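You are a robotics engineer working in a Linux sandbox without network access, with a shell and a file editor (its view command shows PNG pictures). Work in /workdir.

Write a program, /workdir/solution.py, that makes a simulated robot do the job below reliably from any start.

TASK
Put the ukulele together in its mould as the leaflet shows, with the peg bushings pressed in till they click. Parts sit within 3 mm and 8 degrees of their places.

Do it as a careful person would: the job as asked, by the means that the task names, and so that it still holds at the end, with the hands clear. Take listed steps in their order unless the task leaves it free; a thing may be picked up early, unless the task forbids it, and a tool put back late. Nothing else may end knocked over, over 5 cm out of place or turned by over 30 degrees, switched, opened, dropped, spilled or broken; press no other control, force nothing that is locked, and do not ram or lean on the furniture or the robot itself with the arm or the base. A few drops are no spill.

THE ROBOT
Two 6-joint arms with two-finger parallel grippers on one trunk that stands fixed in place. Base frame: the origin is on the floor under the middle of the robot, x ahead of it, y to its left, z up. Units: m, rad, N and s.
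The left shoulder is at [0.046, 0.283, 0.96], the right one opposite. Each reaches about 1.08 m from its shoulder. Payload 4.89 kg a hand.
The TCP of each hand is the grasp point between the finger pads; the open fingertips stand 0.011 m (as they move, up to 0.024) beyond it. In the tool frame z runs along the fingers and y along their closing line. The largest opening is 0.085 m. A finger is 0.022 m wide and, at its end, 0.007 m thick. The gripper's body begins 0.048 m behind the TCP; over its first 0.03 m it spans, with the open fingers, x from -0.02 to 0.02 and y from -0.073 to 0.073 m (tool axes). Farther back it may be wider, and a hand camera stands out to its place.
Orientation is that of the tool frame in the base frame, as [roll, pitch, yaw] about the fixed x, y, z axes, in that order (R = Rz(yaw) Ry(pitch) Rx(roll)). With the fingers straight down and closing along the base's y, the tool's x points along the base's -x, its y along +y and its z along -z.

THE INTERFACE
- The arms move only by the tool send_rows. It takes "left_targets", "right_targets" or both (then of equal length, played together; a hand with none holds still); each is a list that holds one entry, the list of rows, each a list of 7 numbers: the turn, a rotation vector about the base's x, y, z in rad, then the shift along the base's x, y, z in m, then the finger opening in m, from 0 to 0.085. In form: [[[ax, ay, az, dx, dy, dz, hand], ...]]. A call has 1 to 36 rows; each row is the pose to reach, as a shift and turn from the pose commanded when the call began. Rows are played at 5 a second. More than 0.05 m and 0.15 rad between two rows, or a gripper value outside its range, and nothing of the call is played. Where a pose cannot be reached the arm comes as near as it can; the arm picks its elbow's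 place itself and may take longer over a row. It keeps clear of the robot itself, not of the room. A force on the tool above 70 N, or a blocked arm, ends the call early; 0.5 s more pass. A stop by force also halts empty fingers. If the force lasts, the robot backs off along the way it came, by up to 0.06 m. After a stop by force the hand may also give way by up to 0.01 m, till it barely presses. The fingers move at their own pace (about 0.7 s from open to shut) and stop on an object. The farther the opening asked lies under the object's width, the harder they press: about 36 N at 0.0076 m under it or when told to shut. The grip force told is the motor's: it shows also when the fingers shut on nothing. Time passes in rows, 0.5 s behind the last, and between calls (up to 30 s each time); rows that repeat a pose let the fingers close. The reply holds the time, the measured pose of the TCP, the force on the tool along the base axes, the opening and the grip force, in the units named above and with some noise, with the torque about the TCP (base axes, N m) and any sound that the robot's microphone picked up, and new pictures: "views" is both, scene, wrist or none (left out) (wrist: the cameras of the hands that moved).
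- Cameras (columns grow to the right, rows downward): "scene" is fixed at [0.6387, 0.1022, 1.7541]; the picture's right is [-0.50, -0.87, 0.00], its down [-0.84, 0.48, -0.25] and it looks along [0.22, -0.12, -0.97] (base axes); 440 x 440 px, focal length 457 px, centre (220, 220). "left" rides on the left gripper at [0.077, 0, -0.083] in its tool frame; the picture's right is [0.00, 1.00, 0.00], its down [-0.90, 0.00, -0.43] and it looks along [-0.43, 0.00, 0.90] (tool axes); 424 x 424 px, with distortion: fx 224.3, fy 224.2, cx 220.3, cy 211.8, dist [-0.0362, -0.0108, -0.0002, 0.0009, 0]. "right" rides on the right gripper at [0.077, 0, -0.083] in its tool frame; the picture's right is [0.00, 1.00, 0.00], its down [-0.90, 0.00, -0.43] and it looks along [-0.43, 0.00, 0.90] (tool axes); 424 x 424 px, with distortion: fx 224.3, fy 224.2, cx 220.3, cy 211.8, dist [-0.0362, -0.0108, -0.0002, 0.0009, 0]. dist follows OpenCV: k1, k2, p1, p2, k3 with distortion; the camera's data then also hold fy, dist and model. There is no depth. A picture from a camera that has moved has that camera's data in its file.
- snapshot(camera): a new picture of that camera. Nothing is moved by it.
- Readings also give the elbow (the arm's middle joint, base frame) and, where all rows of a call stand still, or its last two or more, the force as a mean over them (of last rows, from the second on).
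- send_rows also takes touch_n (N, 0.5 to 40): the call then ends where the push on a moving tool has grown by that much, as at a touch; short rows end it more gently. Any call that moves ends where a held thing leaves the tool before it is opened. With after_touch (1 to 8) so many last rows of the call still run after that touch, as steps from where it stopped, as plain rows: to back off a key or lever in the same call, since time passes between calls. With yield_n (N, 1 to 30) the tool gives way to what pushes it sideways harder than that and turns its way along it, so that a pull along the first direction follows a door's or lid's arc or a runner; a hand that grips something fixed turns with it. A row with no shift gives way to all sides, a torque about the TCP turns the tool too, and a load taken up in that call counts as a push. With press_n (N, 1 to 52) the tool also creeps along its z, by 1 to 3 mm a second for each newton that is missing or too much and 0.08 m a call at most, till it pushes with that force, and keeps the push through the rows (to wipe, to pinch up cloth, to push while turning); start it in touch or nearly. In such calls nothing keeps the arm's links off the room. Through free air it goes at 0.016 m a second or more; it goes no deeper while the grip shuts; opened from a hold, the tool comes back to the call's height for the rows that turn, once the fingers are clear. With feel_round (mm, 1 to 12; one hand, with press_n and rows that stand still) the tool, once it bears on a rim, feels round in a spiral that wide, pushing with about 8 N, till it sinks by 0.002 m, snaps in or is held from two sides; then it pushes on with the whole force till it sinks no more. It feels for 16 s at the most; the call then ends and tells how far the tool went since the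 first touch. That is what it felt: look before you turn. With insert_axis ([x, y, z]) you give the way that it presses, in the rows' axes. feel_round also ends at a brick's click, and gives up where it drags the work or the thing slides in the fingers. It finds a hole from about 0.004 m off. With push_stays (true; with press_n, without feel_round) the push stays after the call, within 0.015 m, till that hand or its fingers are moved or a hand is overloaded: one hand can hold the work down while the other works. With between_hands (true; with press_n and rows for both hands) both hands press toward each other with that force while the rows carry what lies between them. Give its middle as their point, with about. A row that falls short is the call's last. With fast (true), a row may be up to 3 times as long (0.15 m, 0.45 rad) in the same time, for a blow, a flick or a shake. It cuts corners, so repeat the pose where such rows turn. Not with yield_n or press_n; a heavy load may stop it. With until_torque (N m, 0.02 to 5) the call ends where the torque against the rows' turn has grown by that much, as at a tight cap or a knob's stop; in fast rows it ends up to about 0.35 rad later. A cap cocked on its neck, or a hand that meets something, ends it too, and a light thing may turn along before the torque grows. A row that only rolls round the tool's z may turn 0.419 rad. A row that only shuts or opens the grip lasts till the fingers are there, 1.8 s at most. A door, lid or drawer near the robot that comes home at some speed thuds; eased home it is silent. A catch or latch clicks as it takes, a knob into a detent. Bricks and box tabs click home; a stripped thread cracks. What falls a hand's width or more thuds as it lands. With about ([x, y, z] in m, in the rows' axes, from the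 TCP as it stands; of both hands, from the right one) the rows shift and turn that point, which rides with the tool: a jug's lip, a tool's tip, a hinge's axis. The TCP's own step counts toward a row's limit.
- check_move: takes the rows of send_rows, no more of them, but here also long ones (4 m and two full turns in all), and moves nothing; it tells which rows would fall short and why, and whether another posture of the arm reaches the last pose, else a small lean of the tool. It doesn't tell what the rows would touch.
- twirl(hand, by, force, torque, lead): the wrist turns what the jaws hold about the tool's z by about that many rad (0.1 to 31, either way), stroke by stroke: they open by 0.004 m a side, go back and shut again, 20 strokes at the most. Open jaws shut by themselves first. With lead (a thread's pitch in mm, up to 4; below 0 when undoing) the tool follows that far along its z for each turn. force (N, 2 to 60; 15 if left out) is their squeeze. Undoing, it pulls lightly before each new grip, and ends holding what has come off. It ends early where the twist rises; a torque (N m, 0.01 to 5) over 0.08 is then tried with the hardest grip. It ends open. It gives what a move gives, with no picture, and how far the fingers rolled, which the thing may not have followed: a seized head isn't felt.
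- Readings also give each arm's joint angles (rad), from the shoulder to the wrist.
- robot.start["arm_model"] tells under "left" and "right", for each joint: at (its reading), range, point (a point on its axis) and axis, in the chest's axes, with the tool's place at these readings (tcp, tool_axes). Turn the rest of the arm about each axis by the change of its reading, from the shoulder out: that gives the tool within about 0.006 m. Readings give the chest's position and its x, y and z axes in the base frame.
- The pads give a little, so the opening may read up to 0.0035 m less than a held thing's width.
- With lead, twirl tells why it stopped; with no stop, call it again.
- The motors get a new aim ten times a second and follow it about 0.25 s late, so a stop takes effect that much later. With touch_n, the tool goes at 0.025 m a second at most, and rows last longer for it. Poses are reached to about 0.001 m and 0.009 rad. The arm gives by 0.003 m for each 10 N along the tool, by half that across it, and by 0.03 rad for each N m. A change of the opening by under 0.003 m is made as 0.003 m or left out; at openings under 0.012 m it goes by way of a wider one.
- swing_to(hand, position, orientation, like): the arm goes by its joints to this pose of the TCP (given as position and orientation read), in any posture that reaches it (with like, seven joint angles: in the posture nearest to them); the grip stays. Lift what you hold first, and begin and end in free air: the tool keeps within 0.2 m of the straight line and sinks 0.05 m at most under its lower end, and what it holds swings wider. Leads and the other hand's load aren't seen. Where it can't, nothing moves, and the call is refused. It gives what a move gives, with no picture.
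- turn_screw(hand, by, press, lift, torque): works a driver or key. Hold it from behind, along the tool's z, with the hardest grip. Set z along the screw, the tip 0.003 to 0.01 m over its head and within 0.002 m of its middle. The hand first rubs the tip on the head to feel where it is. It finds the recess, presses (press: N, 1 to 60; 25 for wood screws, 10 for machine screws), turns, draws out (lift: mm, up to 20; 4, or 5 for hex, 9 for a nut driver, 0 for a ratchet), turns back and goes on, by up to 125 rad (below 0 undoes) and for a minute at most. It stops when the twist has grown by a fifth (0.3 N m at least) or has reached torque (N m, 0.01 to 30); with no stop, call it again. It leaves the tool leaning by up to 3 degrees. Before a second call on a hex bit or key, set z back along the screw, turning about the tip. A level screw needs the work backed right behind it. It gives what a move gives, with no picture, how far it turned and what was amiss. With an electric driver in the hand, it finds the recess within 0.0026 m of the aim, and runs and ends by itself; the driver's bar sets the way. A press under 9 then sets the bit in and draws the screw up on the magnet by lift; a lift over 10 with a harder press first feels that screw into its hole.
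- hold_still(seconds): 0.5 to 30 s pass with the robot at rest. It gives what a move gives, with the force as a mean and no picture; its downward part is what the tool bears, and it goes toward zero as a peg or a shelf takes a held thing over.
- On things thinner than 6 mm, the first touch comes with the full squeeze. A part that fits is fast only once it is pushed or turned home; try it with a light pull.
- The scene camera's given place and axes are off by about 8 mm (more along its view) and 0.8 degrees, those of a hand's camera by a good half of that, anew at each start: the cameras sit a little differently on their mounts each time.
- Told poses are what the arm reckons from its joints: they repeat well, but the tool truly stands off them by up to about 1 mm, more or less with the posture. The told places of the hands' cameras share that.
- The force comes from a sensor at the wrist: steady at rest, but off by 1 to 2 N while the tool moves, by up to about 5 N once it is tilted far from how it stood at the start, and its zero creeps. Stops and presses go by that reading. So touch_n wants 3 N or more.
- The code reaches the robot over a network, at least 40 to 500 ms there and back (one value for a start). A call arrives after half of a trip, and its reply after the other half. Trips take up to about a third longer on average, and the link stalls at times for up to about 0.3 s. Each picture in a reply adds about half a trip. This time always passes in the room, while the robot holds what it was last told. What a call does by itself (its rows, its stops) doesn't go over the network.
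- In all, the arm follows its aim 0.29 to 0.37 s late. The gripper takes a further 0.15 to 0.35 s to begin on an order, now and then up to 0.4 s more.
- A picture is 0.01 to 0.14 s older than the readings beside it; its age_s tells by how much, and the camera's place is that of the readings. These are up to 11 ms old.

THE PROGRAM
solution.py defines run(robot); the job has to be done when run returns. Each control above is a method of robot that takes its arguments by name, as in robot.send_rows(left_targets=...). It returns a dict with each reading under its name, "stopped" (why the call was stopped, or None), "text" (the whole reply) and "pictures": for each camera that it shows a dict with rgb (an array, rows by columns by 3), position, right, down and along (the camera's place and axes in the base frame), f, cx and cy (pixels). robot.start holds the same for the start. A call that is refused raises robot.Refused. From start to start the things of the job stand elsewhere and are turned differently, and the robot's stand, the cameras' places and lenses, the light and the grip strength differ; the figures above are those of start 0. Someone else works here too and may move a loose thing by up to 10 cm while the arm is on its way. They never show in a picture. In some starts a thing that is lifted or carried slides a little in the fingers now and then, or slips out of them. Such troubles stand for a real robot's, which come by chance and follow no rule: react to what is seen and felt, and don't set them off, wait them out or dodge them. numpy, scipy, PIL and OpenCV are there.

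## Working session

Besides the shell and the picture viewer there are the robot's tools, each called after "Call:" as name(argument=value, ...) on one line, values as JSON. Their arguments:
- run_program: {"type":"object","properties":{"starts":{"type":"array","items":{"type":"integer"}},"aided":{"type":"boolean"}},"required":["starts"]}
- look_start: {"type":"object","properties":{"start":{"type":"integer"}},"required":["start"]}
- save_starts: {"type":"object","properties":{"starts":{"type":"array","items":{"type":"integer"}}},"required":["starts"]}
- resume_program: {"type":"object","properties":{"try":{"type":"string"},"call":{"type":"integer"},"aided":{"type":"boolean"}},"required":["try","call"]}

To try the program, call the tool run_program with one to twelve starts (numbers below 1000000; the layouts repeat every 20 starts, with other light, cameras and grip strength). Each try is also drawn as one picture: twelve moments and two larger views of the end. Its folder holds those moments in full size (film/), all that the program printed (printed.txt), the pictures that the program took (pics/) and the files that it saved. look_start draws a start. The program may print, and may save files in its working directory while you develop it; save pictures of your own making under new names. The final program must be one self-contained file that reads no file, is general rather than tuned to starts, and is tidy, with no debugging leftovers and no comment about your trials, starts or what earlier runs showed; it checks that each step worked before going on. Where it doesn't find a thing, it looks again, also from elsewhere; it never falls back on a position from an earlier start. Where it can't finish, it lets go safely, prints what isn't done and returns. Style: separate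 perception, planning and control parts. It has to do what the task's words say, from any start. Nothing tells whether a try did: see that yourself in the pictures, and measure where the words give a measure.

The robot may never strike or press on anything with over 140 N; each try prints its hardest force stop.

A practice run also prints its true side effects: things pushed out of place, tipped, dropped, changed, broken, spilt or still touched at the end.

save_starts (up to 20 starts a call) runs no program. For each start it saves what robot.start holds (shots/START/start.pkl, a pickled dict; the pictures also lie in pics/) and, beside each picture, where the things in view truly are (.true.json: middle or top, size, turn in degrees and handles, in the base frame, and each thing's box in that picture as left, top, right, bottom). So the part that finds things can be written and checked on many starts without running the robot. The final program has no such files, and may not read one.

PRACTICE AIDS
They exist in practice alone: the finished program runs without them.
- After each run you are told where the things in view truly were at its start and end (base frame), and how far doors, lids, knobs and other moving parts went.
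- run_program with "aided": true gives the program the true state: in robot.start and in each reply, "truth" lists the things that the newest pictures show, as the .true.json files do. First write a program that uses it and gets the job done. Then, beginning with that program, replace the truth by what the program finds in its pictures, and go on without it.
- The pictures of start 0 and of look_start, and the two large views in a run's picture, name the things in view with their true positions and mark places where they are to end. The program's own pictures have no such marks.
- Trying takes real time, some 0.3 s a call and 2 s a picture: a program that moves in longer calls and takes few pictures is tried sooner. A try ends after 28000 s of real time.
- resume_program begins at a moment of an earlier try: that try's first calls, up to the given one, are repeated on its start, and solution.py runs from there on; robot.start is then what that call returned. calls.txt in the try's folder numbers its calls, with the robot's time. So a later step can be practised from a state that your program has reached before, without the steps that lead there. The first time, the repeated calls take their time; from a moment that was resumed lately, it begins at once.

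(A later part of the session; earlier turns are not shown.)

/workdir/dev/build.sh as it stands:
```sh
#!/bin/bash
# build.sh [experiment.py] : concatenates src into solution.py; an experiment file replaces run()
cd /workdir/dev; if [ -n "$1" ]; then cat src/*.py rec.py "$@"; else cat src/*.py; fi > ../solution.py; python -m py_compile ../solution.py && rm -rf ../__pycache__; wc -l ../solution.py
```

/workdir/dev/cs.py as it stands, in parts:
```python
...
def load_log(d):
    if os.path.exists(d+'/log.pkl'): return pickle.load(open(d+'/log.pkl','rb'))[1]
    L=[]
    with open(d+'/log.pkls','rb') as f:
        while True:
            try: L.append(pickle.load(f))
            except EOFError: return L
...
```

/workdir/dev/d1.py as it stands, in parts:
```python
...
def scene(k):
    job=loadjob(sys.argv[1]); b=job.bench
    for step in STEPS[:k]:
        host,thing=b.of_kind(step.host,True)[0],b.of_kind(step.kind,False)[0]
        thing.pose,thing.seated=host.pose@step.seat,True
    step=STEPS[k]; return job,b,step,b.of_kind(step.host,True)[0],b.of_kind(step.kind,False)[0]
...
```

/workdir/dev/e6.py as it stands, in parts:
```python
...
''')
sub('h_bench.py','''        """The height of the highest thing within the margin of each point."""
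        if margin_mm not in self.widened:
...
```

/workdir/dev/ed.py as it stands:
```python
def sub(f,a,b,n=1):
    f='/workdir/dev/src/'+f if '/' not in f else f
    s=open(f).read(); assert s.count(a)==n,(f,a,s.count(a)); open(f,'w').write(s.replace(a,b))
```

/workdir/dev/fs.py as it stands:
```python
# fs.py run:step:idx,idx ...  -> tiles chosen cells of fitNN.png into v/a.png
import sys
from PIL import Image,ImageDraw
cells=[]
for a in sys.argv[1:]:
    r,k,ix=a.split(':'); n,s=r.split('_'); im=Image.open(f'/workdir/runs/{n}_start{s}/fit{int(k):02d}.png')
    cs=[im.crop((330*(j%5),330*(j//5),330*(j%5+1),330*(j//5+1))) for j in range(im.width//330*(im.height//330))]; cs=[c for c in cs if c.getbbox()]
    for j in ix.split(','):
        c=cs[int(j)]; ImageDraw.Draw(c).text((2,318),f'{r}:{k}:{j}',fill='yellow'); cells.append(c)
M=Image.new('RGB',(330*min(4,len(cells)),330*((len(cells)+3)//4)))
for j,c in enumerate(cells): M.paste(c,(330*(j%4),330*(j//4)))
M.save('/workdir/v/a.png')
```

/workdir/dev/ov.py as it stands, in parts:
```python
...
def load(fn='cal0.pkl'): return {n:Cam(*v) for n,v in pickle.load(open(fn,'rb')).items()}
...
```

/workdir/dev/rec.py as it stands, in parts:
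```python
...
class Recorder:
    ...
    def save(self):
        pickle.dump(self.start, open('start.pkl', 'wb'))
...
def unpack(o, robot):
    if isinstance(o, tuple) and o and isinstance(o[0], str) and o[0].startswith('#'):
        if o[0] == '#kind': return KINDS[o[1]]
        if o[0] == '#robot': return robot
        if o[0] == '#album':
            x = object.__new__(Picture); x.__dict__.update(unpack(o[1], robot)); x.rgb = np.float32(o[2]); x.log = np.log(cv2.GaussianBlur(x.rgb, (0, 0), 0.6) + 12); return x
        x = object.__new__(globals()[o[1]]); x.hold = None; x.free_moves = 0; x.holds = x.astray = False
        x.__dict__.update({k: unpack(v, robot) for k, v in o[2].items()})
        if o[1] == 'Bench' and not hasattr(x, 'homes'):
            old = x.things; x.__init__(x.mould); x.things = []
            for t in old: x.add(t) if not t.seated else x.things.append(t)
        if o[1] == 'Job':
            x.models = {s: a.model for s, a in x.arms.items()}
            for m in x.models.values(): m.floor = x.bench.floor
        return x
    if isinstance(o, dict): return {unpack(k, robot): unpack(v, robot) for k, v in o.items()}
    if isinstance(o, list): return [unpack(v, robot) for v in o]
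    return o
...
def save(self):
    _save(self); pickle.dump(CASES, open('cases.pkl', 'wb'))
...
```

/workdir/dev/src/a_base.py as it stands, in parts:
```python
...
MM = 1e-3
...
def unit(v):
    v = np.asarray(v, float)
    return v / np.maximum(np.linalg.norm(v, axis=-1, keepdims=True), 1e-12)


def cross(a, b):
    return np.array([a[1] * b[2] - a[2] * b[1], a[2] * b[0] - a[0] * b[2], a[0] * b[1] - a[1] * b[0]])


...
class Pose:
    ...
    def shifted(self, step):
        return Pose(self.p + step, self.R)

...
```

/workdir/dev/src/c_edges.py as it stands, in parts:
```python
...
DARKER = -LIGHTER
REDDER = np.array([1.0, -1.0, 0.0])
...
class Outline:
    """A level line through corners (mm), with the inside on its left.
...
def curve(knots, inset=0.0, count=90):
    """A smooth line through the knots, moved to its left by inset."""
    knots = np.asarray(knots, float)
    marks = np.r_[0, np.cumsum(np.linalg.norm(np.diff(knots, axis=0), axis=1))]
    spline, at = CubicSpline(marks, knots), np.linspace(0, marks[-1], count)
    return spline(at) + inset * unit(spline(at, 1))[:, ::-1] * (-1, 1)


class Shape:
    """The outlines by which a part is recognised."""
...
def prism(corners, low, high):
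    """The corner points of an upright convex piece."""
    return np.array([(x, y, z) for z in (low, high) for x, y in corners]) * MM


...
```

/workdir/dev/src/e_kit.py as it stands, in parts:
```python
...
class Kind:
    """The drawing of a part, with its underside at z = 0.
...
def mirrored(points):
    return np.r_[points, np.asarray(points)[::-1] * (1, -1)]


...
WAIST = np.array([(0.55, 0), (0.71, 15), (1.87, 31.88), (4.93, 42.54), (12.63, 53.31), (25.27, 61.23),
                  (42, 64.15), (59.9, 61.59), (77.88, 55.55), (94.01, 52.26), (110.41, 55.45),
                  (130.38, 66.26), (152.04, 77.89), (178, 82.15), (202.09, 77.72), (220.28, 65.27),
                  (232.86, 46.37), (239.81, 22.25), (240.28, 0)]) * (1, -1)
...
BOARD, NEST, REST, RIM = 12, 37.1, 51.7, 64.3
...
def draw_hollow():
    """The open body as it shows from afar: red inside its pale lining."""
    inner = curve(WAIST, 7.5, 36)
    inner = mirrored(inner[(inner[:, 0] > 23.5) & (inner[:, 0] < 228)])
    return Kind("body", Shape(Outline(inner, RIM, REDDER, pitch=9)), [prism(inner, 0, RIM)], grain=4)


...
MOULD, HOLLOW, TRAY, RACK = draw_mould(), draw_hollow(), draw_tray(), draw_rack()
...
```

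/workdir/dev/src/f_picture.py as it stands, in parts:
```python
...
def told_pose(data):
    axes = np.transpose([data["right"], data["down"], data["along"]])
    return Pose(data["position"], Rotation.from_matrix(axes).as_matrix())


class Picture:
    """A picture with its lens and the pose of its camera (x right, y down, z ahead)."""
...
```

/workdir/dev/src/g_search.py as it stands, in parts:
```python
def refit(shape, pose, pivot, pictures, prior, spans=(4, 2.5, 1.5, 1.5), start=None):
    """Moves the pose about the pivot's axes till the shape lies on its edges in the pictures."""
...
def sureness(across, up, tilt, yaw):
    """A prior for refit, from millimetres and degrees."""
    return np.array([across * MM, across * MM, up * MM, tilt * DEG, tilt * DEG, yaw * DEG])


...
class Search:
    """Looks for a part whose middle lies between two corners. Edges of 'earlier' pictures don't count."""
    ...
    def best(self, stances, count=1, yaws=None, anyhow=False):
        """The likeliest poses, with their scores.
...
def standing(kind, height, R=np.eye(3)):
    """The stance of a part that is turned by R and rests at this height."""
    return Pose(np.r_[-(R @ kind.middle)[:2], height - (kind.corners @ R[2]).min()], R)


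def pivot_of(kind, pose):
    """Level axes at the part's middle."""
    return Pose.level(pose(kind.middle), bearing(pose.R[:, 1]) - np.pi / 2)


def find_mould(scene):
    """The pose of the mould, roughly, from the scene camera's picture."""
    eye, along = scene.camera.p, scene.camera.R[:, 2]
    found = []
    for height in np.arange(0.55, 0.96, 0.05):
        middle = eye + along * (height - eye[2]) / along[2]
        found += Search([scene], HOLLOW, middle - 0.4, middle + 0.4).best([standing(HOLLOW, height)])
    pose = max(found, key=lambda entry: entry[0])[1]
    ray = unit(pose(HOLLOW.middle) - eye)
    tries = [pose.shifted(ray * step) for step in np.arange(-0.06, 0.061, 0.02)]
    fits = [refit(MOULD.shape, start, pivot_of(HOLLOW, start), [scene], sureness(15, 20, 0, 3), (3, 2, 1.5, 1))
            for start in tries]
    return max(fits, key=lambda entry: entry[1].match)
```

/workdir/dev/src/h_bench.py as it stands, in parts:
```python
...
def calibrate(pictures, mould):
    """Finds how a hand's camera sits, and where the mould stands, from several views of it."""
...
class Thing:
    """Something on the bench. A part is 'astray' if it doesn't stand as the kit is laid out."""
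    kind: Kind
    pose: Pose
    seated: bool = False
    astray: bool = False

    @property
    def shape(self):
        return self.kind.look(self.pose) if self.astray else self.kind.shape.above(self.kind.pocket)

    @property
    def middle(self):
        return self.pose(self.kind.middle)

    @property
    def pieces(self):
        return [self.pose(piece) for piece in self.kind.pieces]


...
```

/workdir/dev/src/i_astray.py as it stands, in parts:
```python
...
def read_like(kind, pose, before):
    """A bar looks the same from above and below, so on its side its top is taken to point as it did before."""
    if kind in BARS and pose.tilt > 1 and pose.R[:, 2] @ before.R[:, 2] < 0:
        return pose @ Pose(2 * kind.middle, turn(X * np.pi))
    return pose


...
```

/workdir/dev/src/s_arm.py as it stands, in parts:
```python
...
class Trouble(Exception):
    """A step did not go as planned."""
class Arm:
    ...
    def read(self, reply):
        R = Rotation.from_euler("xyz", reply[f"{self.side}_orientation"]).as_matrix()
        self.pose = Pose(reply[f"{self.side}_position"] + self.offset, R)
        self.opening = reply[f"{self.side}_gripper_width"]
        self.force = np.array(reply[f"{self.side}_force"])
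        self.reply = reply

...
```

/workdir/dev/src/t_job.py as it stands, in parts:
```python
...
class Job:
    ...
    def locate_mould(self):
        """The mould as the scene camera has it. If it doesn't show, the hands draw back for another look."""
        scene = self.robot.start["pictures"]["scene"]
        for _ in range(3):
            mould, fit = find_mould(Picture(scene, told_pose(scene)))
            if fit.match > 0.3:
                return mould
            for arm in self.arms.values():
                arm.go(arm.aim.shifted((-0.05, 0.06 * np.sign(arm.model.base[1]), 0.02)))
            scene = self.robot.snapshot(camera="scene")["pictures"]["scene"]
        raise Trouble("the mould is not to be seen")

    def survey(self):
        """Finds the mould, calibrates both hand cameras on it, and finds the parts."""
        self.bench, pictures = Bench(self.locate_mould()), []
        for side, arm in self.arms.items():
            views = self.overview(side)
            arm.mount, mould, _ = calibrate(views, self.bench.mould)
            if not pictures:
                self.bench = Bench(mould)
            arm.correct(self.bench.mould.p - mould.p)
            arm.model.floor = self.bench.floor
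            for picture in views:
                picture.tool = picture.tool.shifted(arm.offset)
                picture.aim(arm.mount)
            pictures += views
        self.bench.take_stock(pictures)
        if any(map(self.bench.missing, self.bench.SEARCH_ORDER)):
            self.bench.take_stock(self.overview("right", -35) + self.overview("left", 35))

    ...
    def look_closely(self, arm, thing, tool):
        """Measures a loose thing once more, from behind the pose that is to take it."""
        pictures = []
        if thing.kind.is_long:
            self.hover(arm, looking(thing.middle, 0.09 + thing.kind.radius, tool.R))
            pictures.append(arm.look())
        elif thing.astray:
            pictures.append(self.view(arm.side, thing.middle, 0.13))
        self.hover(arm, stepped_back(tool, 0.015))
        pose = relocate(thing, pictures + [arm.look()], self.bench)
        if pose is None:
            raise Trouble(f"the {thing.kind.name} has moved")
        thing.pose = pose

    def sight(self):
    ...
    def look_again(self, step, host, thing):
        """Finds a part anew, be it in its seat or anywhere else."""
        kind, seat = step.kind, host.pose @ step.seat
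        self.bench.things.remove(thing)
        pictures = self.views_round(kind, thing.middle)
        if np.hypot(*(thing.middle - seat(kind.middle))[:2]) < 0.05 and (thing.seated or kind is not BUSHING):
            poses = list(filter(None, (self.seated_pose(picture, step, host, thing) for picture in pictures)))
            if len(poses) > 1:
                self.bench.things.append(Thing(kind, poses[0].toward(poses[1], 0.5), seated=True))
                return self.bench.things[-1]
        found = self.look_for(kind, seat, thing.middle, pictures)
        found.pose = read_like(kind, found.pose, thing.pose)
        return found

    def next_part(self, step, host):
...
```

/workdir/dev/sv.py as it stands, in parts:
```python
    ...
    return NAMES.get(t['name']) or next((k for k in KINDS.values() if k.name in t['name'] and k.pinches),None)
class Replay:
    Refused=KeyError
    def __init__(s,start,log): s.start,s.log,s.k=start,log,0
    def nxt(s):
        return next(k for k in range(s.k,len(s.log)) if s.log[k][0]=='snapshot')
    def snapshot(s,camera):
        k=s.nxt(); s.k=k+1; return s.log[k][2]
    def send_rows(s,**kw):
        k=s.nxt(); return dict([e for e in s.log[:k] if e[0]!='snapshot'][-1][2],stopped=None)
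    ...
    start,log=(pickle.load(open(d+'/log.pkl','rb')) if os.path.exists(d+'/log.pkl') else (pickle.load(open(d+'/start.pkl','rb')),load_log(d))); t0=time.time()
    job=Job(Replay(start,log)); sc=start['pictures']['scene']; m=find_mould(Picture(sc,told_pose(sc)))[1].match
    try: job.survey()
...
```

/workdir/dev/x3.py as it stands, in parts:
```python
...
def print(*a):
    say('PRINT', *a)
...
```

View /workdir/v/a.png

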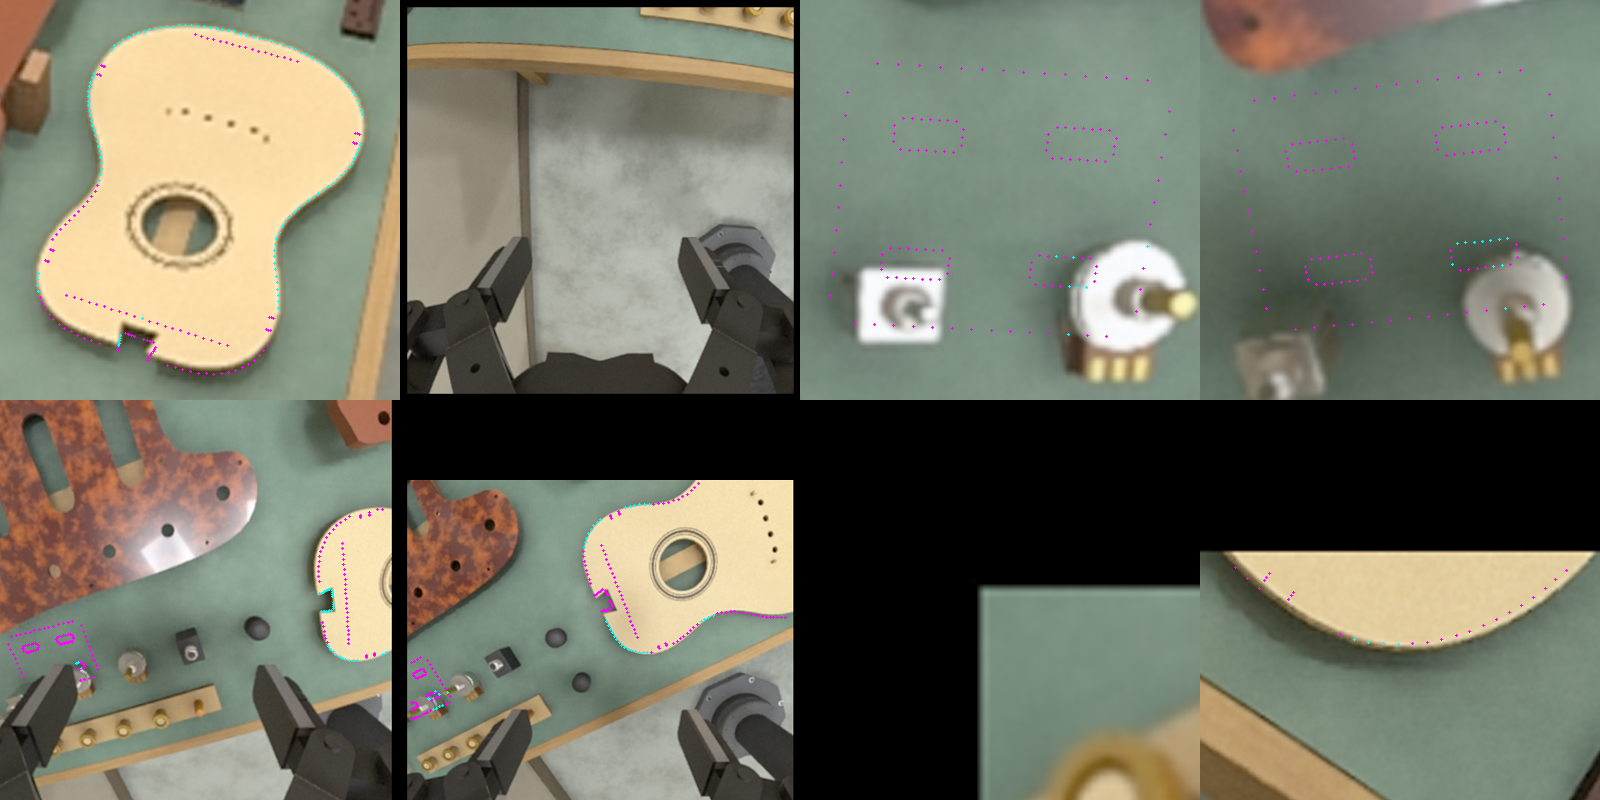

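```bash
cd /workdir/dev; cat > e4.py <<'EOF'
exec(open('/workdir/dev/cs.py').read())
import json
seen={}
for f in sorted(glob.glob('/workdir/runs/*/pics/000_scene.png')+glob.glob('/workdir/shots/*/pics/000_scene.png')):
    k=f.split('/')[3].split('start')[-1]; seen.setdefault(k,f)
print(len(seen))
def hollow(t):
    inner = curve(WAIST, 7.5, 36); inner = mirrored(inner[(inner[:, 0] > 23.5) & (inner[:, 0] < 228)])
    return Kind("body", Shape(Outline(inner, RIM, t, pitch=9)), [prism(inner, 0, RIM)], grain=4)
H=[hollow(REDDER),hollow(REDDER+DARKER)]
R=[]
for k,f in list(seen.items())[int(sys.argv[1])::2]:
    d=json.load(open(f[:-3]+'json')); d['rgb']=np.array(Image.open(f).convert('RGB')); P=Picture(d,told_pose(d))
    eye, along = P.camera.p, P.camera.R[:, 2]; row=[]
    for K in H:
        found=[]
        for height in (.7,.75,.8):
            middle = eye + along * (height - eye[2]) / along[2]
            found += Search([P], K, middle - 0.4, middle + 0.4).best([standing(K, height)],12)
        ok=[np.linalg.norm(p(K.middle)[:2]-(.96,-.13))<.06 for s,p in found]
        row+=[max([s for (s,p),o in zip(found,ok) if o]+[0]),max([s for (s,p),o in zip(found,ok) if not o]+[0])]
    R.append(row+[int(k)])
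R=np.array(R); np.set_printoptions(precision=2,suppress=True)
print(R[np.argsort(R[:,0]-R[:,1])[:5]]); print(R[np.argsort(R[:,2]-R[:,3])[:5]])
EOF
time (python e4.py 0 > /tmp/o0 & python e4.py 1; wait; cat /tmp/o0)
```

```text
81
[[  0.53   0.61   0.66   0.55 187.  ]
 [  0.74   0.69   0.87   0.56 134.  ]
 [  0.72   0.66   0.86   0.59 174.  ]
 [  0.75   0.69   0.9    0.61 166.  ]
 [  0.73   0.67   0.88   0.56 163.  ]]
[[  0.53   0.61   0.66   0.55 187.  ]
 [  0.73   0.66   0.85   0.65 172.  ]
 [  0.77   0.59   0.86   0.64 154.  ]
 [  0.75   0.66   0.85   0.62  20.  ]
 [  0.76   0.67   0.81   0.57 146.  ]]
81
[[  0.58   0.55   0.74   0.59  12.  ]
 [  0.72   0.68   0.85   0.57  39.  ]
 [  0.72   0.67   0.87   0.64 158.  ]
 [  0.75   0.69   0.88   0.62 144.  ]
 [  0.73   0.66   0.82   0.61  15.  ]]
[[  0.58   0.55   0.74   0.59  12.  ]
 [  0.74   0.65   0.81   0.65  17.  ]
 [  0.74   0.62   0.79   0.61 153.  ]
 [  0.73   0.64   0.86   0.67 105.  ]
 [  0.73   0.66   0.82   0.61  15.  ]]
real	1m0.361s
user	1m26.261s
sys	0m1.181s
```

```bash
cd /workdir; python -c "
from PIL import Image
M=Image.new('RGB',(880,440)); M.paste(Image.open('runs/043_start187/pics/000_scene.png'),(0,0)); M.paste(Image.open('shots/12/pics/000_scene.png'),(440,0)); M.resize((1320,660)).save('v/a.png')"
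```

```text
(no output)
```

View /workdir/v/a.png

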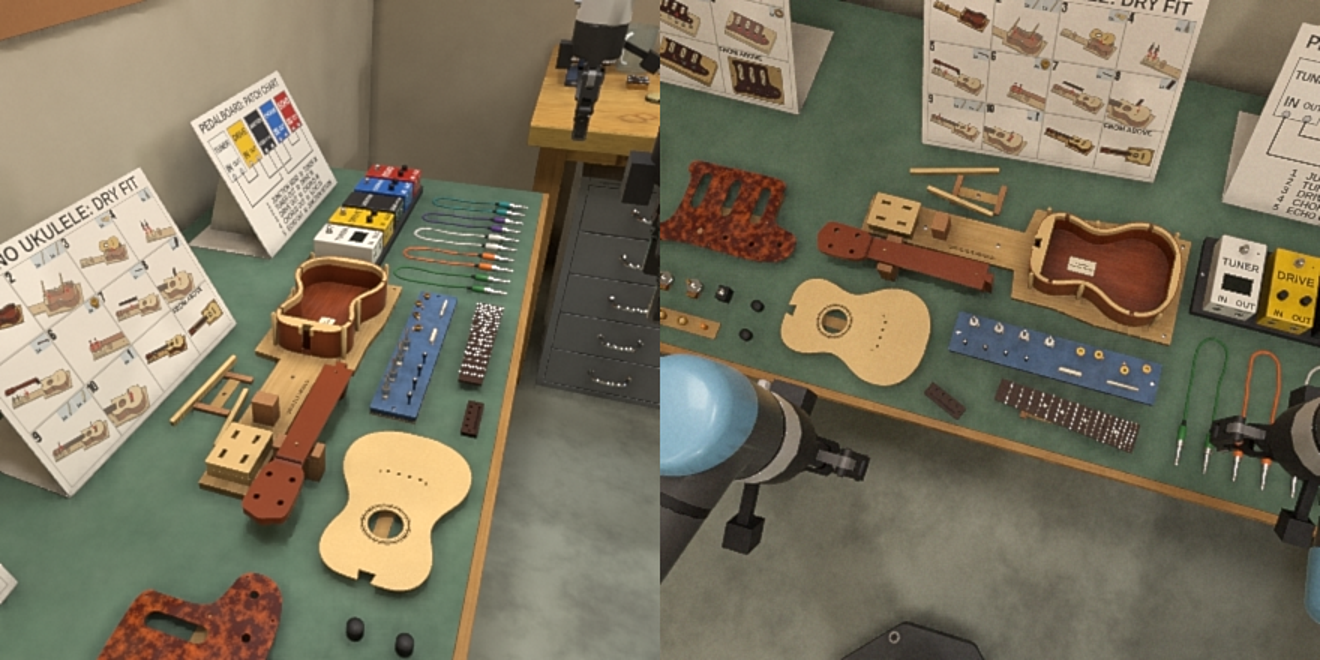

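```bash
cd /workdir/dev; cat > e5.py <<'EOF'
from ed import sub
s=open('src/g_search.py').read()
s=s[:s.index('def find_mould')]+'''def mould_sightings(scene):
    """Up to three rough poses at which the scene camera's picture may show the mould, with their scores, best first."""
    eye, along = scene.camera.p, scene.camera.R[:, 2]
    found, sightings = [], []
    for height in np.arange(0.65, 0.86, 0.05):
        middle = eye + along * (height - eye[2]) / along[2]
        found += Search([scene], HOLLOW, middle - 0.5, middle + 0.5).best([standing(HOLLOW, height)], 10)
    while found and len(sightings) < 3:
        score, pose = max(found, key=lambda entry: entry[0])
        ray = unit(pose(HOLLOW.middle) - eye)
        found = [entry for entry in found if np.linalg.norm(cross(entry[1](HOLLOW.middle) - eye, ray)) > 0.05]
        tries = [pose.shifted(ray * step) for step in np.arange(-0.06, 0.061, 0.02)]
        pose, fit = max((refit(MOULD.shape, start, pivot_of(HOLLOW, start), [scene], sureness(15, 20, 0, 3), (3, 2, 1.5, 1))
                         for start in tries), key=lambda entry: entry[1].match)
        sightings.append((score + fit.match, pose))
    return sorted(sightings, key=lambda entry: -entry[0])
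'''
open('src/g_search.py','w').write(s)
sub('e_kit.py','Outline(inner, RIM, REDDER, pitch=9)','Outline(inner, RIM, REDDER + DARKER, pitch=9)')
sub('e_kit.py','red inside its pale lining','dark red inside its pale lining')
EOF
python e5.py; cat > e4.py <<'EOF'
exec(open('/workdir/dev/cs.py').read())
import json
seen={}
for f in sorted(glob.glob('/workdir/runs/*/pics/000_scene.png')+glob.glob('/workdir/shots/*/pics/000_scene.png')):
    k=f.split('/')[3].split('start')[-1]; seen.setdefault(k,f)
R=[]
for k,f in list(seen.items())[int(sys.argv[1])::2]:
    d=json.load(open(f[:-3]+'json')); d['rgb']=np.array(Image.open(f).convert('RGB')); P=Picture(d,told_pose(d))
    S=mould_sightings(P); p=S[0][1]
    R.append([S[0][0],S[1][0],*((p.p-(.96,-.005,.74))*1e3),np.degrees(p.yaw),int(k)])
R=np.array(R); np.set_printoptions(precision=2,suppress=True)
print(R[np.argsort(R[:,0]-R[:,1])[:4]]); print(R.min(0),R.max(0)); print(R[np.argsort(-np.linalg.norm(R[:,2:5],axis=1))[:4]])
EOF
time (python e4.py 0 > /tmp/o0 & python e4.py 1; wait; cat /tmp/o0)
```

```text
[[  1.6    0.93 -10.53   1.39 -23.16 -90.12   2.  ]
 [  1.87   1.05  -0.44 -10.31   9.85 -89.95 179.  ]
 [  1.85   1.    -7.34   4.14   4.03 -88.86 172.  ]
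 [  1.88   1.02   4.81 -14.36  27.47 -89.79 129.  ]]
[  1.6    0.69 -19.3  -31.07 -34.51 -91.27   0.  ] [  1.91   1.05  20.05  20.25  27.47 -88.67 194.  ]
[[  1.9    1.04  -4.7   -0.48 -34.51 -90.6  152.  ]
 [  1.77   0.86  12.84 -31.07  -2.9  -90.68 134.  ]
 [  1.88   1.02   4.81 -14.36  27.47 -89.79 129.  ]
 [  1.91   0.92  16.22  -9.43 -19.4  -90.43 104.  ]]
[[  1.61   0.91  -4.62  -3.53  -0.33 -89.05  12.  ]
 [  1.83   1.1    5.9    4.73  -0.32 -90.25 133.  ]
 [  1.87   1.14   0.07  -5.84   8.08 -90.04 138.  ]
 [  1.88   1.12 -11.56  -9.08  -7.66 -90.09 144.  ]]
[  1.61   0.77 -15.04 -23.03 -15.6  -91.51   1.  ] [  1.92   1.14  18.26  15.85  16.31 -88.95 191.  ]
[[  1.88   0.95  11.03 -23.03  -5.35 -90.02 108.  ]
 [  1.88   0.8    8.79 -19.99 -10.35 -89.38   1.  ]
 [  1.87   1.     0.11 -22.47   2.54 -89.49 158.  ]
 [  1.9    0.91  -2.68  12.56 -15.6  -90.04 120.  ]]
real	1m7.407s
user	1m54.912s
sys	0m1.948s
```

```bash
cd /workdir/dev; cat > e5.py <<'EOF'
from ed import sub
sub('g_search.py','''def mould_sightings(scene):
    """Up to three rough poses at which the scene camera's picture may show the mould, with their scores, best first."""''','''def find_mould(scene):
    """The mould's rough pose in the scene camera's picture, and a score that is near 2 if it shows well."""''')
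sub('g_search.py','''        sightings.append((score + fit.match, pose))
    return sorted(sightings, key=lambda entry: -entry[0])
''','''        sightings.append((pose, score + fit.match))
    return max(sightings, key=lambda entry: entry[1])
''')
sub('t_job.py','''        for _ in range(3):
            mould, fit = find_mould(Picture(scene, told_pose(scene)))
            if fit.match > 0.3:
''','''        for needed in (1.35, 1.3, 1.15):
            mould, score = find_mould(Picture(scene, told_pose(scene)))
            if score > needed:
''')
sub('t_job.py','''            arm.mount, mould, _ = calibrate(views, self.bench.mould)
''','''            arm.mount, mould, fit = calibrate(views, self.bench.mould)
            if fit.match < 0.55:
                raise Trouble("the hand's camera does not find the mould")
''')
EOF
python e5.py; sed -i "s/m=find_mould(Picture(sc,told_pose(sc)))\[1\].match/m=find_mould(Picture(sc,told_pose(sc)))[1]/" sv.py; sed -i "s/^class Replay:/_c=calibrate\ndef calibrate(*a):\n    r=_c(*a); print('  cal %.2f'%r[2].match,end=' '); return r\nclass Replay:/" sv.py; cat tk.py | head -8; time (python sv.py '043_start18*' '042_start16*' > /tmp/o0 & python sv.py '043_start19*' '042_start17*'; wait; cat /tmp/o0)
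```

```text
# dev toolkit
import sys,os,pickle,glob
for f in sorted(glob.glob('/workdir/dev/src/*.py')): exec(compile(open(f).read(),f,'exec'))
from PIL import Image,ImageDraw
np.set_printoptions(suppress=True,linewidth=200,precision=2)
def told(pic):
    u,_,v=np.linalg.svd(np.array([pic['right'],pic['down'],pic['along']]).T); return Pose(pic['position'],u@v)
def overlay(pic,items,scale=4,pad=15,size=None,gamma=.8):
  cal 1.00   cal 0.99 042_start171 match 1.91 missing [] bad [('peg bushing', 1000.0), ('peg bushing', 1000.0), ('peg bushing', 1000.0), ('peg bushing', 1000.0)] 36s
  cal 1.00   cal 0.99 042_start172 match 1.85 missing [] bad [] 28s
  cal 0.99   cal 0.99 042_start173 match 1.87 missing [] bad [('peg bushing', np.float64(37.4))] 30s
  cal 1.00   cal 0.99 042_start174 match 1.86 missing [] bad [('peg bushing', np.float64(41.3)), ('peg bushing', np.float64(78.0)), ('peg bushing', np.float64(114.0))] 30s
  cal 1.00   cal 0.99 042_start178 match 1.86 missing [] bad [('peg bushing', np.float64(34.4)), ('peg bushing', np.float64(82.6)), ('peg bushing', np.float64(112.7))] 31s
  cal 1.00   cal 0.99 042_start179 match 1.87 missing [] bad [('peg bushing', np.float64(41.9)), ('peg bushing', np.float64(105.2)), ('peg bushing', np.float64(76.7))] 34s
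  cal 1.00   cal 0.99 043_start191 match 1.91 missing [] bad [('peg bushing', np.float64(46.2)), ('peg bushing', np.float64(76.5)), ('peg bushing', np.float64(112.4))] 32s
  cal 0.99   cal 0.99 043_start194 match 1.90 missing [] bad [('peg bushing', np.float64(40.0)), ('peg bushing', np.float64(76.7)), ('peg bushing', np.float64(112.7))] 36s
  cal 0.98   cal 0.99 042_start161 match 1.90 missing [] bad [('peg bushing', np.float64(73.7)), ('peg bushing', np.float64(39.5))] 36sTraceback (most recent call last):
  File "/workdir/dev/sv.py", line 20, in <module>
    start,log=(pickle.load(open(d+'/log.pkl','rb')) if os.path.exists(d+'/log.pkl') else (pickle.load(open(d+'/start.pkl','rb')),load_log(d))); t0=time.time()
                                                                                                      ~~~~^^^^^^^^^^^^^^^^^^^^^
FileNotFoundError: [Errno 2] No such file or directory: '/workdir/runs/042_start163/start.pkl'

real	4m20.061s
user	4m47.181s
sys	0m7.410s
```

```bash
cd /workdir/dev; cat src/i_astray.py; awk '/STEP 1 /,/STEP 2 /' ../runs/043_start191/trace.txt | grep relocate; python fs.py 043_191:1:7,8,9,10,11,12 2>&1 | tail -2
```

```text
# How well a part that is found anew has to match: plainly, surely, and at the least.
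PLAIN, SURE, LIKELY = 0.88, 0.73, 0.58


def middle_over_origin(kind, pose):
    return pose.shifted(-pose(kind.middle) * (1, 1, 0))


def climb(pictures, kind, pose, earlier):
    """Raises and tilts a pose, in ever smaller steps, toward where the part shows best."""
    middle = pose(kind.middle)
    reach, tilt = 0.012 + kind.radius / 5, min(0.3, 0.014 / kind.radius)
    near = Search(pictures, kind, middle - reach, middle + reach, earlier)
    for scale in (1, 1, 0.5, 0.25):
        pivot = pivot_of(kind, pose)
        twists = np.array(list(product((0,), (0,), *[(0, -1, 1)] * 3, (0,)))) * (0, 0, 0.007, tilt, tilt, 0) * scale
        stances = [middle_over_origin(kind, pivot.nudged(twist) @ pivot.inv @ pose) for twist in twists]
        pose = near.best(stances, yaws=np.array([0, -0.3, 0.3]) * tilt * scale, anyhow=True)[0][1]
    return pose


def likeness(pictures, thing):
    """How well a thing shows, as a mean over the pictures that have it in view."""
    shape = thing.shape if thing.astray else thing.shape.on_any_ground
    shares = [agreement(picture, shape, thing.pose) for picture in pictures if picture.view_of(thing.middle)]
    return sum(shares) / max(len(shares), 1.5)


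def is_borne(kind, pose, ground, slack, sunk=0.0):
    """Whether a part in this pose neither floats over the ground nor sticks in it."""
    points = pose(part_cloud(kind))
    return (ground.clearance(points, 3) < slack
            and np.percentile(points[:, 2] - ground.height(points, -2), 20) > -slack - sunk)


def leanings(kind):
    """The turns in which a part may lie with one end propped up."""
    sizes = np.ptp(kind.corners, axis=0)
    signs = (1,) if kind.turns == 2 and not kind.is_round else (1, -1)
    for R, sign in product(kind.lies, signs):
        along = R[:, sizes.argmax()]
        for rise in np.arange(0.013, min(0.6 * sizes.max(), 0.075), 0.014) if abs(along[2]) < 0.5 else ():
            yield turn(unit(cross(Z, along)) * sign * np.arcsin(rise / sizes.max())) @ R


def sightings(pictures, kind, bench, low, high, count, propped=False):
    """Poses between two corners in which a part may lie or lean, on any side and on any level, best first."""
    for picture, other in product(pictures, bench.things):
        if other.kind is kind:
            picture.hide(other.pose, kind.pieces)
    ground = bench.relief()
    top = ground.height(np.stack(np.meshgrid(*map(np.arange, low[:2], high[:2], (0.005, 0.005))), -1)).max()
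    levels = np.arange(bench.floor, min(top + 0.006, bench.floor + 0.074), 0.0067)
    search = Search(pictures, kind, low, high, bench.album)
    found = []
    for R in leanings(kind) if propped else kind.lies:
        stances = [standing(kind, level, R) for level in levels[::1 + propped]]
        stances = [stance for stance in stances if stance(kind.middle)[2] < top + 0.03]
        found += search.best(stances, 2 * count, anyhow=True) if stances else []
    return [pose for _, pose in sorted(found, key=lambda entry: -entry[0])
            if is_borne(kind, pose, ground, 0.008 + kind.radius / 4)][:count]


def rolled_level(kind, pose):
    """A round part's pose, rolled about its axis so that its x is level, or a peg's y if that is nearer.

    If its axis is upright, its x comes to lie along the base's y.
    """
    if kind.is_round and abs(pose.R[2, 2]) < 0.97:
        return pose @ Pose(R=turn(Z * wrap(bearing(pose.R[2]) - np.pi / 2, np.pi / 2 if kind.turns else 2 * np.pi)))
    return pose if kind.turns else pose @ Pose(R=turn(Z * bearing(pose.R[1])))


def read_like(kind, pose, before):
    """A bar looks the same from above and below, so on its side its top is taken to point as it did before."""
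    if kind in BARS and pose.tilt > 1 and pose.R[:, 2] @ before.R[:, 2] < 0:
        return pose @ Pose(2 * kind.middle, turn(X * np.pi))
    return pose


def laid_flat(kind, pose, ground):
    """The pose, squared to the nearest way in which the part can lie and set on the ground."""
    up = max((lie[2] for lie in kind.lies), key=lambda up: up @ pose.R[2])
    R = pose.R @ turn_between(up, pose.R[2])
    pose = Pose(pose(kind.middle) - R @ kind.middle, R)
    points = pose(part_cloud(kind))
    under = points[points[:, 2] < points[:, 2].min() + 2 * MM]
    level = max(np.percentile(ground.height(under, -1), 80), ground.height(pose(kind.middle), -2))
    return pose.shifted(Z * (level - points[:, 2].min()))


def rediscover(pictures, kind, bench, around, seat, reach, propped=False):
    """The likeliest place of a part that has come to lie anyhow near a point, as (score, thing).

    What shows in the album already is taken for the bench's own. Only near its seat may it stick in something.
    """
    ground, low, high = bench.relief(), around - reach, around + reach
    starts = sightings(pictures, kind, bench, low, high, 5, propped)
    guesses = [(0.08, Thing(kind, pose)) for pose in spot(pictures, kind, bench, low, high, 2, bench.album)]
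    for start in starts + [seat] * bool(np.all(np.abs(seat(kind.middle) - around) < reach)):
        views, before = (best_views(group, start(kind.middle)) for group in (pictures, bench.album))

        def fitted(pose, prior):
            pose = refit(kind.look(pose), pose, pivot_of(kind, pose), views, prior, (3, 2, 1.5, 1.5))[0]
            spins = np.arange(0, 180, 8) * DEG if kind is PEG and pose.tilt < 0.2 else [0]
            things = [Thing(kind, rolled_level(kind, pose @ Pose(R=turn(Z * spin))), astray=True) for spin in spins]
            return max(things, key=lambda thing: likeness(views, thing))

        free = fitted(climb(views, kind, start, before), sureness(2, 2, 4, 3))
        guesses += [(0, free), *((0.06, fitted(laid_flat(kind, pose, ground), sureness(3, 0.4, 0.2, 5)))
                                 for pose in (start, free.pose))]
    best, found = 0.0, None
    for bonus, thing in guesses:
        views, before = (best_views(group, thing.middle) for group in (pictures, bench.album))
        score = bonus + likeness(views, thing) - max(0.0, likeness(before, thing) - 0.3)
        sunk = 0.025 if np.linalg.norm(thing.middle - seat(kind.middle)) < 0.018 else kind.pocket * MM * (not thing.astray)
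        if score > best and is_borne(kind, thing.pose, ground, 3.5 * MM, sunk):
            best, found = score, thing
    return best, found


def best_find(*search):
    """As rediscover, but unless the part plainly lies flat it may also lean on something."""
    flat = rediscover(*search)
    return flat if flat[0] > PLAIN else max(flat, rediscover(*search, propped=True), key=lambda entry: entry[0])
   relocate [ 0.74 -0.1  -0.22  2.42  0.48  0.63] m0.86 a0.92 n333
   relocate [ 0.2   0.22 -0.33 -0.58 -0.24 -0.94] m0.79 a0.78 n336
   relocate [-0.14 -0.05 -0.13  0.2  -0.23 -0.  ] m0.78 a0.89 n340
   relocate [-0.35 -0.64 -0.18  1.18 -0.1   2.42] m0.44 a0.46 n382
   relocate [-0.25 -0.48 -0.17  0.65 -0.1   2.57] m0.44 a0.45 n386
   relocate [-0.51 -0.71 -0.15  0.42 -0.1   3.38] m0.42 a0.46 n385
```

View /workdir/v/a.png

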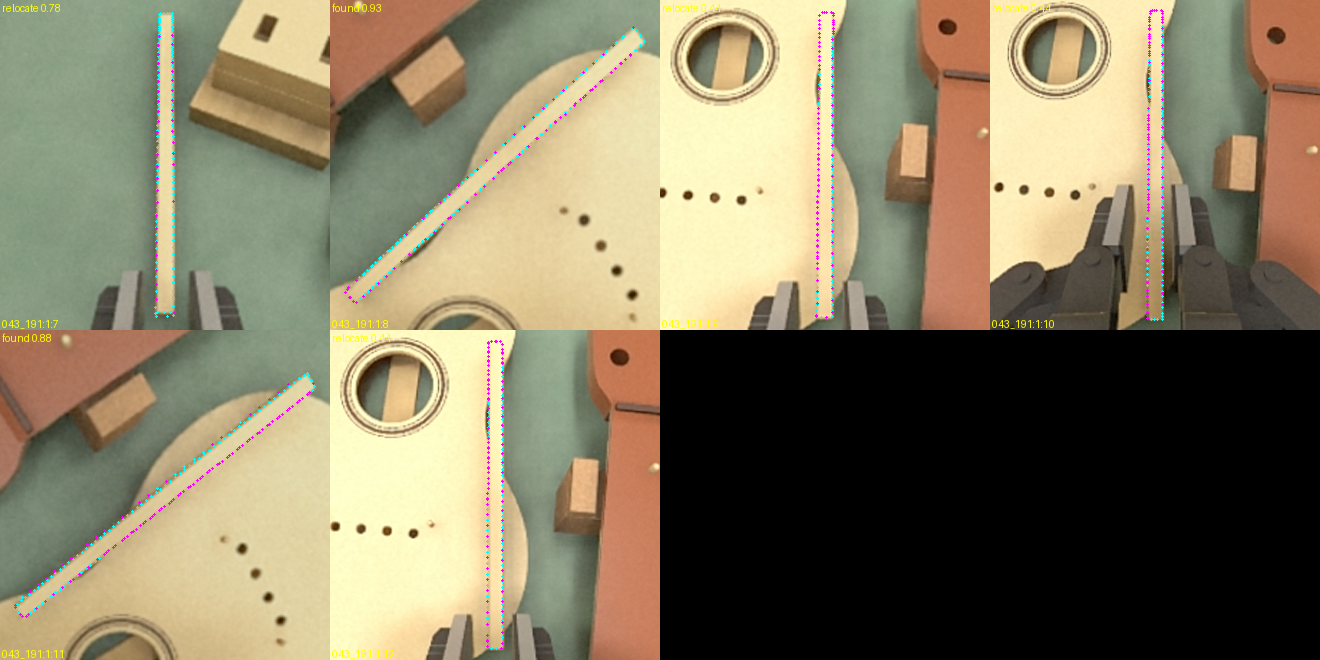

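```bash
cd /workdir/dev; cat > e5.py <<'EOF'
from ed import sub
sub('h_bench.py','''    """Something on the bench. A part is 'astray' if it doesn't stand as the kit is laid out."""
    kind: Kind
    pose: Pose
    seated: bool = False
    astray: bool = False
''','''    """Something on the bench.

    A part is 'astray' if it doesn't stand as the kit is laid out, and 'confirmed' once a search has found it unmoved.
    """
    kind: Kind
    pose: Pose
    seated: bool = False
    astray: bool = False
    confirmed: bool = False
''')
sub('t_job.py','''        if pose is None:
            raise Trouble(f"the {thing.kind.name} has moved")
        thing.pose = pose
''','''        if pose is None and not thing.confirmed:
            raise Trouble(f"the {thing.kind.name} does not show where it was")
        thing.pose = pose or thing.pose
''')
sub('t_job.py','''        found.pose = read_like(kind, found.pose, thing.pose)
''','''        found.pose = read_like(kind, found.pose, thing.pose)
        found.confirmed = np.linalg.norm(found.middle - thing.middle) < 3 * MM
''')
EOF
python e5.py; sed -i 's/x.holds = x.astray = False/x.holds = x.astray = x.confirmed = False/' rec.py; cd ../runs; awk '/STEP 14/,/STEP 15/' 043_start194/trace.txt | cut -c1-170; awk '/STEP 0/,/STEP 1 /' 043_start194/trace.txt | grep -E "shove|ferry|plan|detour" | cut -c1-200;  awk '/STEP 1 /,/STEP 2 /' 043_start191/trace.txt | head -12 | cut -c1-200
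```

```text
STEP 14 nut call 448 t 1063.9 cpu 120 MB 358
  plan left nut [ 777.6 -114.9  755.6] yaw0.0 up[-0. -0.  1.] | B [0 0] w4 lean14 az-90 | B [0 0] w4 lean14 az-0 call 448
   relocate [-0.75 -0.1   0.03  0.01  0.06  2.05] m0.97 a0.90 n39
   feel 4 asked -10.2 went [  0.4  -0.3 -10.1] False F [ 0.1  0.3 -0.2] w 0.0144
   settle 3 [ 0.22 -0.31 -0.24]
   fingers 0.0 5.3 F [ 0.6  0.2 -0.6]
   measure_held [ 0.66  0.42 -0.03  4.21 -0.16  4.86] m0.84 a0.84 n49
   sight moved [1.04 0.52 0.47] [ 0.25 -0.03  0.26] ('truth', [-0.3, 0.0, -0.8], 1, 0)
   measure_host [ 0.89  0.65  0.12  0.03  0.06 -1.  ] m1.00 a1.00 n44
   settle 2 [-0.05  0.04 -0.08 -0.05  0.    0.  ]
   feel 4 asked -9.0 went [ 0.   0.  -6.8] False F [-0.1 -0.3  2.9] w 0.0048
   lower True [ 0.02 -0.01  0.66]
   fingers 12.0 12.0 F [ 0.4 -0.2  2.9]
   measure_host [-0.01  0.43  0.09  0.02  0.12 -0.56] m1.00 a1.00 n22
   measure_seated [ -0.58  -1.15  -0.06   0.1    0.03 -11.58] m0.45 a0.47 n40
PRINT nut: the nut does not show in its place
   measure_host [-0.   -0.07  0.    0.   -0.01 -0.18] m1.00 a1.00 n22
   measure_seated [ 1.77  0.86  0.09 -0.1   0.23  0.68] m0.56 a0.71 n43
   measure_host [-0.    0.08  0.01  0.   -0.05  0.66] m1.00 a1.00 n22
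   measure_seated [ 1.64  0.64  0.11  0.   -2.01 -3.99] m0.95 a1.00 n43
   measure_host [-0.   -0.04  0.    0.    0.01  0.11] m1.00 a1.00 n22
   measure_seated [ 1.51  0.74 -0.09  0.06  1.28  3.65] m1.00 a1.00 n43
STEP 15 saddle call 475 t 1118.4 cpu 121 MB 358
  shove short brace [1008.9  115.7  743.3] yaw-178.3 up[-1.  0. -0.] lean29 az-18 [ 0.87 93.76 -0.24] call 26
  shove short brace [1010.7  193.3  743.5] yaw-179.2 up[-1.    0.01  0.  ] lean23 az-0 [ 0.07 20.   -0.02] call 44
  shove short brace [1010.5  209.4  743.2] yaw-179.0 up[-1.    0.01  0.  ] lean19 az-20 [ 0.46 63.4  -0.24] call 59
  shove short brace [1011.6  248.   743. ] yaw-179.3 up[-1.    0.01  0.  ] lean20 az-37 [ 0.04 22.76 -0.07] call 74
  ferry short brace [1011.6  268.1  743.2] yaw-178.6 up[-1.    0.01  0.  ] lean33 az-78 roll7 call 89
  plan right short brace [990.  328.8 743.3] yaw23.1 up[-1.  0. -0.] | A [ 0 40] w11 lean34 az-67 | A [  0 -10] w7 lean26 az0 call 103
STEP 1 long brace call 62 t 183.1 cpu 43 MB 231
   relocate [ 0.74 -0.1  -0.22  2.42  0.48  0.63] m0.86 a0.92 n333
  shove long brace [1080.6  132.7  745.4] yaw-0.8 up[-0.  0.  1.] lean47 az8 [-16.05   0.61   1.18] call 67
   feel 3.0 asked -12.0 went [  0.1   0.1 -11.3] False F [0.6 4.2 0.1] w 0.0
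   found 1.06 long brace [1086.1  135.2  745.3] yaw18.1 up[ 0. -0.  1.] False TRUTH [([1086.0, 136.0, 746.0], 18.0, 0)] around [1064.48  133.56  745.36] cpu 10 call 78
   relocate [ 0.2   0.22 -0.33 -0.58 -0.24 -0.94] m0.79 a0.78 n336
  ferry long brace [1086.2  135.4  745. ] yaw18.0 up[ 0. -0.  1.] lean42 az-56 roll14 call 82
   feel 3.0 asked -15.5 went [  3.7   0.9 -16.1] False F [ 0.3  0.5 -0.9] w 0.0127
   fingers 0.0 7.2 F [ 0.9  0.8 -0.8]
   feel 2.5 asked -12.5 went [ 0.3  0.1 -8. ] True F [ 0.5  0.4 -0.1] w 0.0068
   fingers 12.8 12.7 F [ 0.2 -0.1 -1. ]
   fingers 22.0 22.0 F [ 0.3  0.3 -0.9]
```

```bash
cd /workdir/dev; cat > e4.py <<'EOF'
exec(open('/workdir/dev/cs.py').read())
import re
for d in sorted(glob.glob('/workdir/runs/'+sys.argv[1])):
  if not os.path.exists(d+'/trace.txt'): continue
  try: log=load_log(d)
  except FileNotFoundError: continue
  last=None; st=[(int(m[2]),int(m[1])) for m in re.finditer(r'STEP (\d+) .* call (\d+)',open(d+'/trace.txt').read())]; out=[]
  for i,(m,kw,r) in enumerate(log):
    if m=='snapshot':
      T=[(round(t['centre'][0]*1e3),round(t['centre'][1]*1e3),t['yaw']) for t in r.get('truth',[]) if t['name']=='soundboard' and t['centre'][0]>.9 and t['centre'][2]<.809]
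      if T and T!=last: out.append('%d:%s'%(max(k for c,k in st if c<=i),'%d,%d,%d'%T[0])); last=T
  print(d[-3:],*out)
EOF
python e4.py '04[23]*'
```

```text
161 2:960,-124,-90 7:960,-126,-90 18:959,-126,-90
164 2:960,-124,-90 7:960,-125,-90 15:959,-125,-90 16:960,-125,-90 19:959,-125,-90
166 2:961,-125,-90 15:960,-126,-90
168 2:960,-124,-90 7:960,-125,-90 13:960,-124,-90 15:961,-125,-90 15:960,-125,-90 16:961,-124,-89
171 2:959,-125,-90 8:960,-125,-90 13:959,-124,-92 13:960,-125,-90 15:960,-124,-90 17:961,-124,-89
172 2:960,-124,-90 7:960,-126,-90 15:961,-126,-90 16:961,-125,-89 17:961,-124,-89
173 2:960,-124,-90 15:960,-123,-90 15:961,-124,-89 15:960,-126,-90 16:961,-123,-89
174 2:959,-125,-90 7:960,-126,-90
178 2:960,-124,-90 13:960,-125,-90 16:960,-125,-89 17:960,-124,-90 19:960,-125,-90
179 2:960,-125,-90 13:959,-125,-90 15:960,-124,-90 16:961,-124,-89 18:960,-124,-89 19:961,-124,-89
180 2:961,-125,-90 13:960,-125,-90 16:959,-125,-90 19:959,-125,-91
182 2:961,-124,-90 17:960,-123,-90 18:961,-124,-89 19:961,-123,-89
185 2:960,-125,-90 13:959,-125,-90 16:960,-124,-90 19:959,-124,-90
187
191 2:960,-125,-90 13:959,-124,-90 18:959,-124,-91
194 2:960,-124,-90 9:960,-125,-90 15:960,-126,-90
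```

```bash
cd /workdir/dev; sed -i '1s/.*/STATE = None; FIRST = 0; LAST = 20; DROPS = 0.35; LIMIT = 3200/' x3.py; ./build.sh x3.py; cp -r src old/src_044
```

```text
3053 ../solution.py
```

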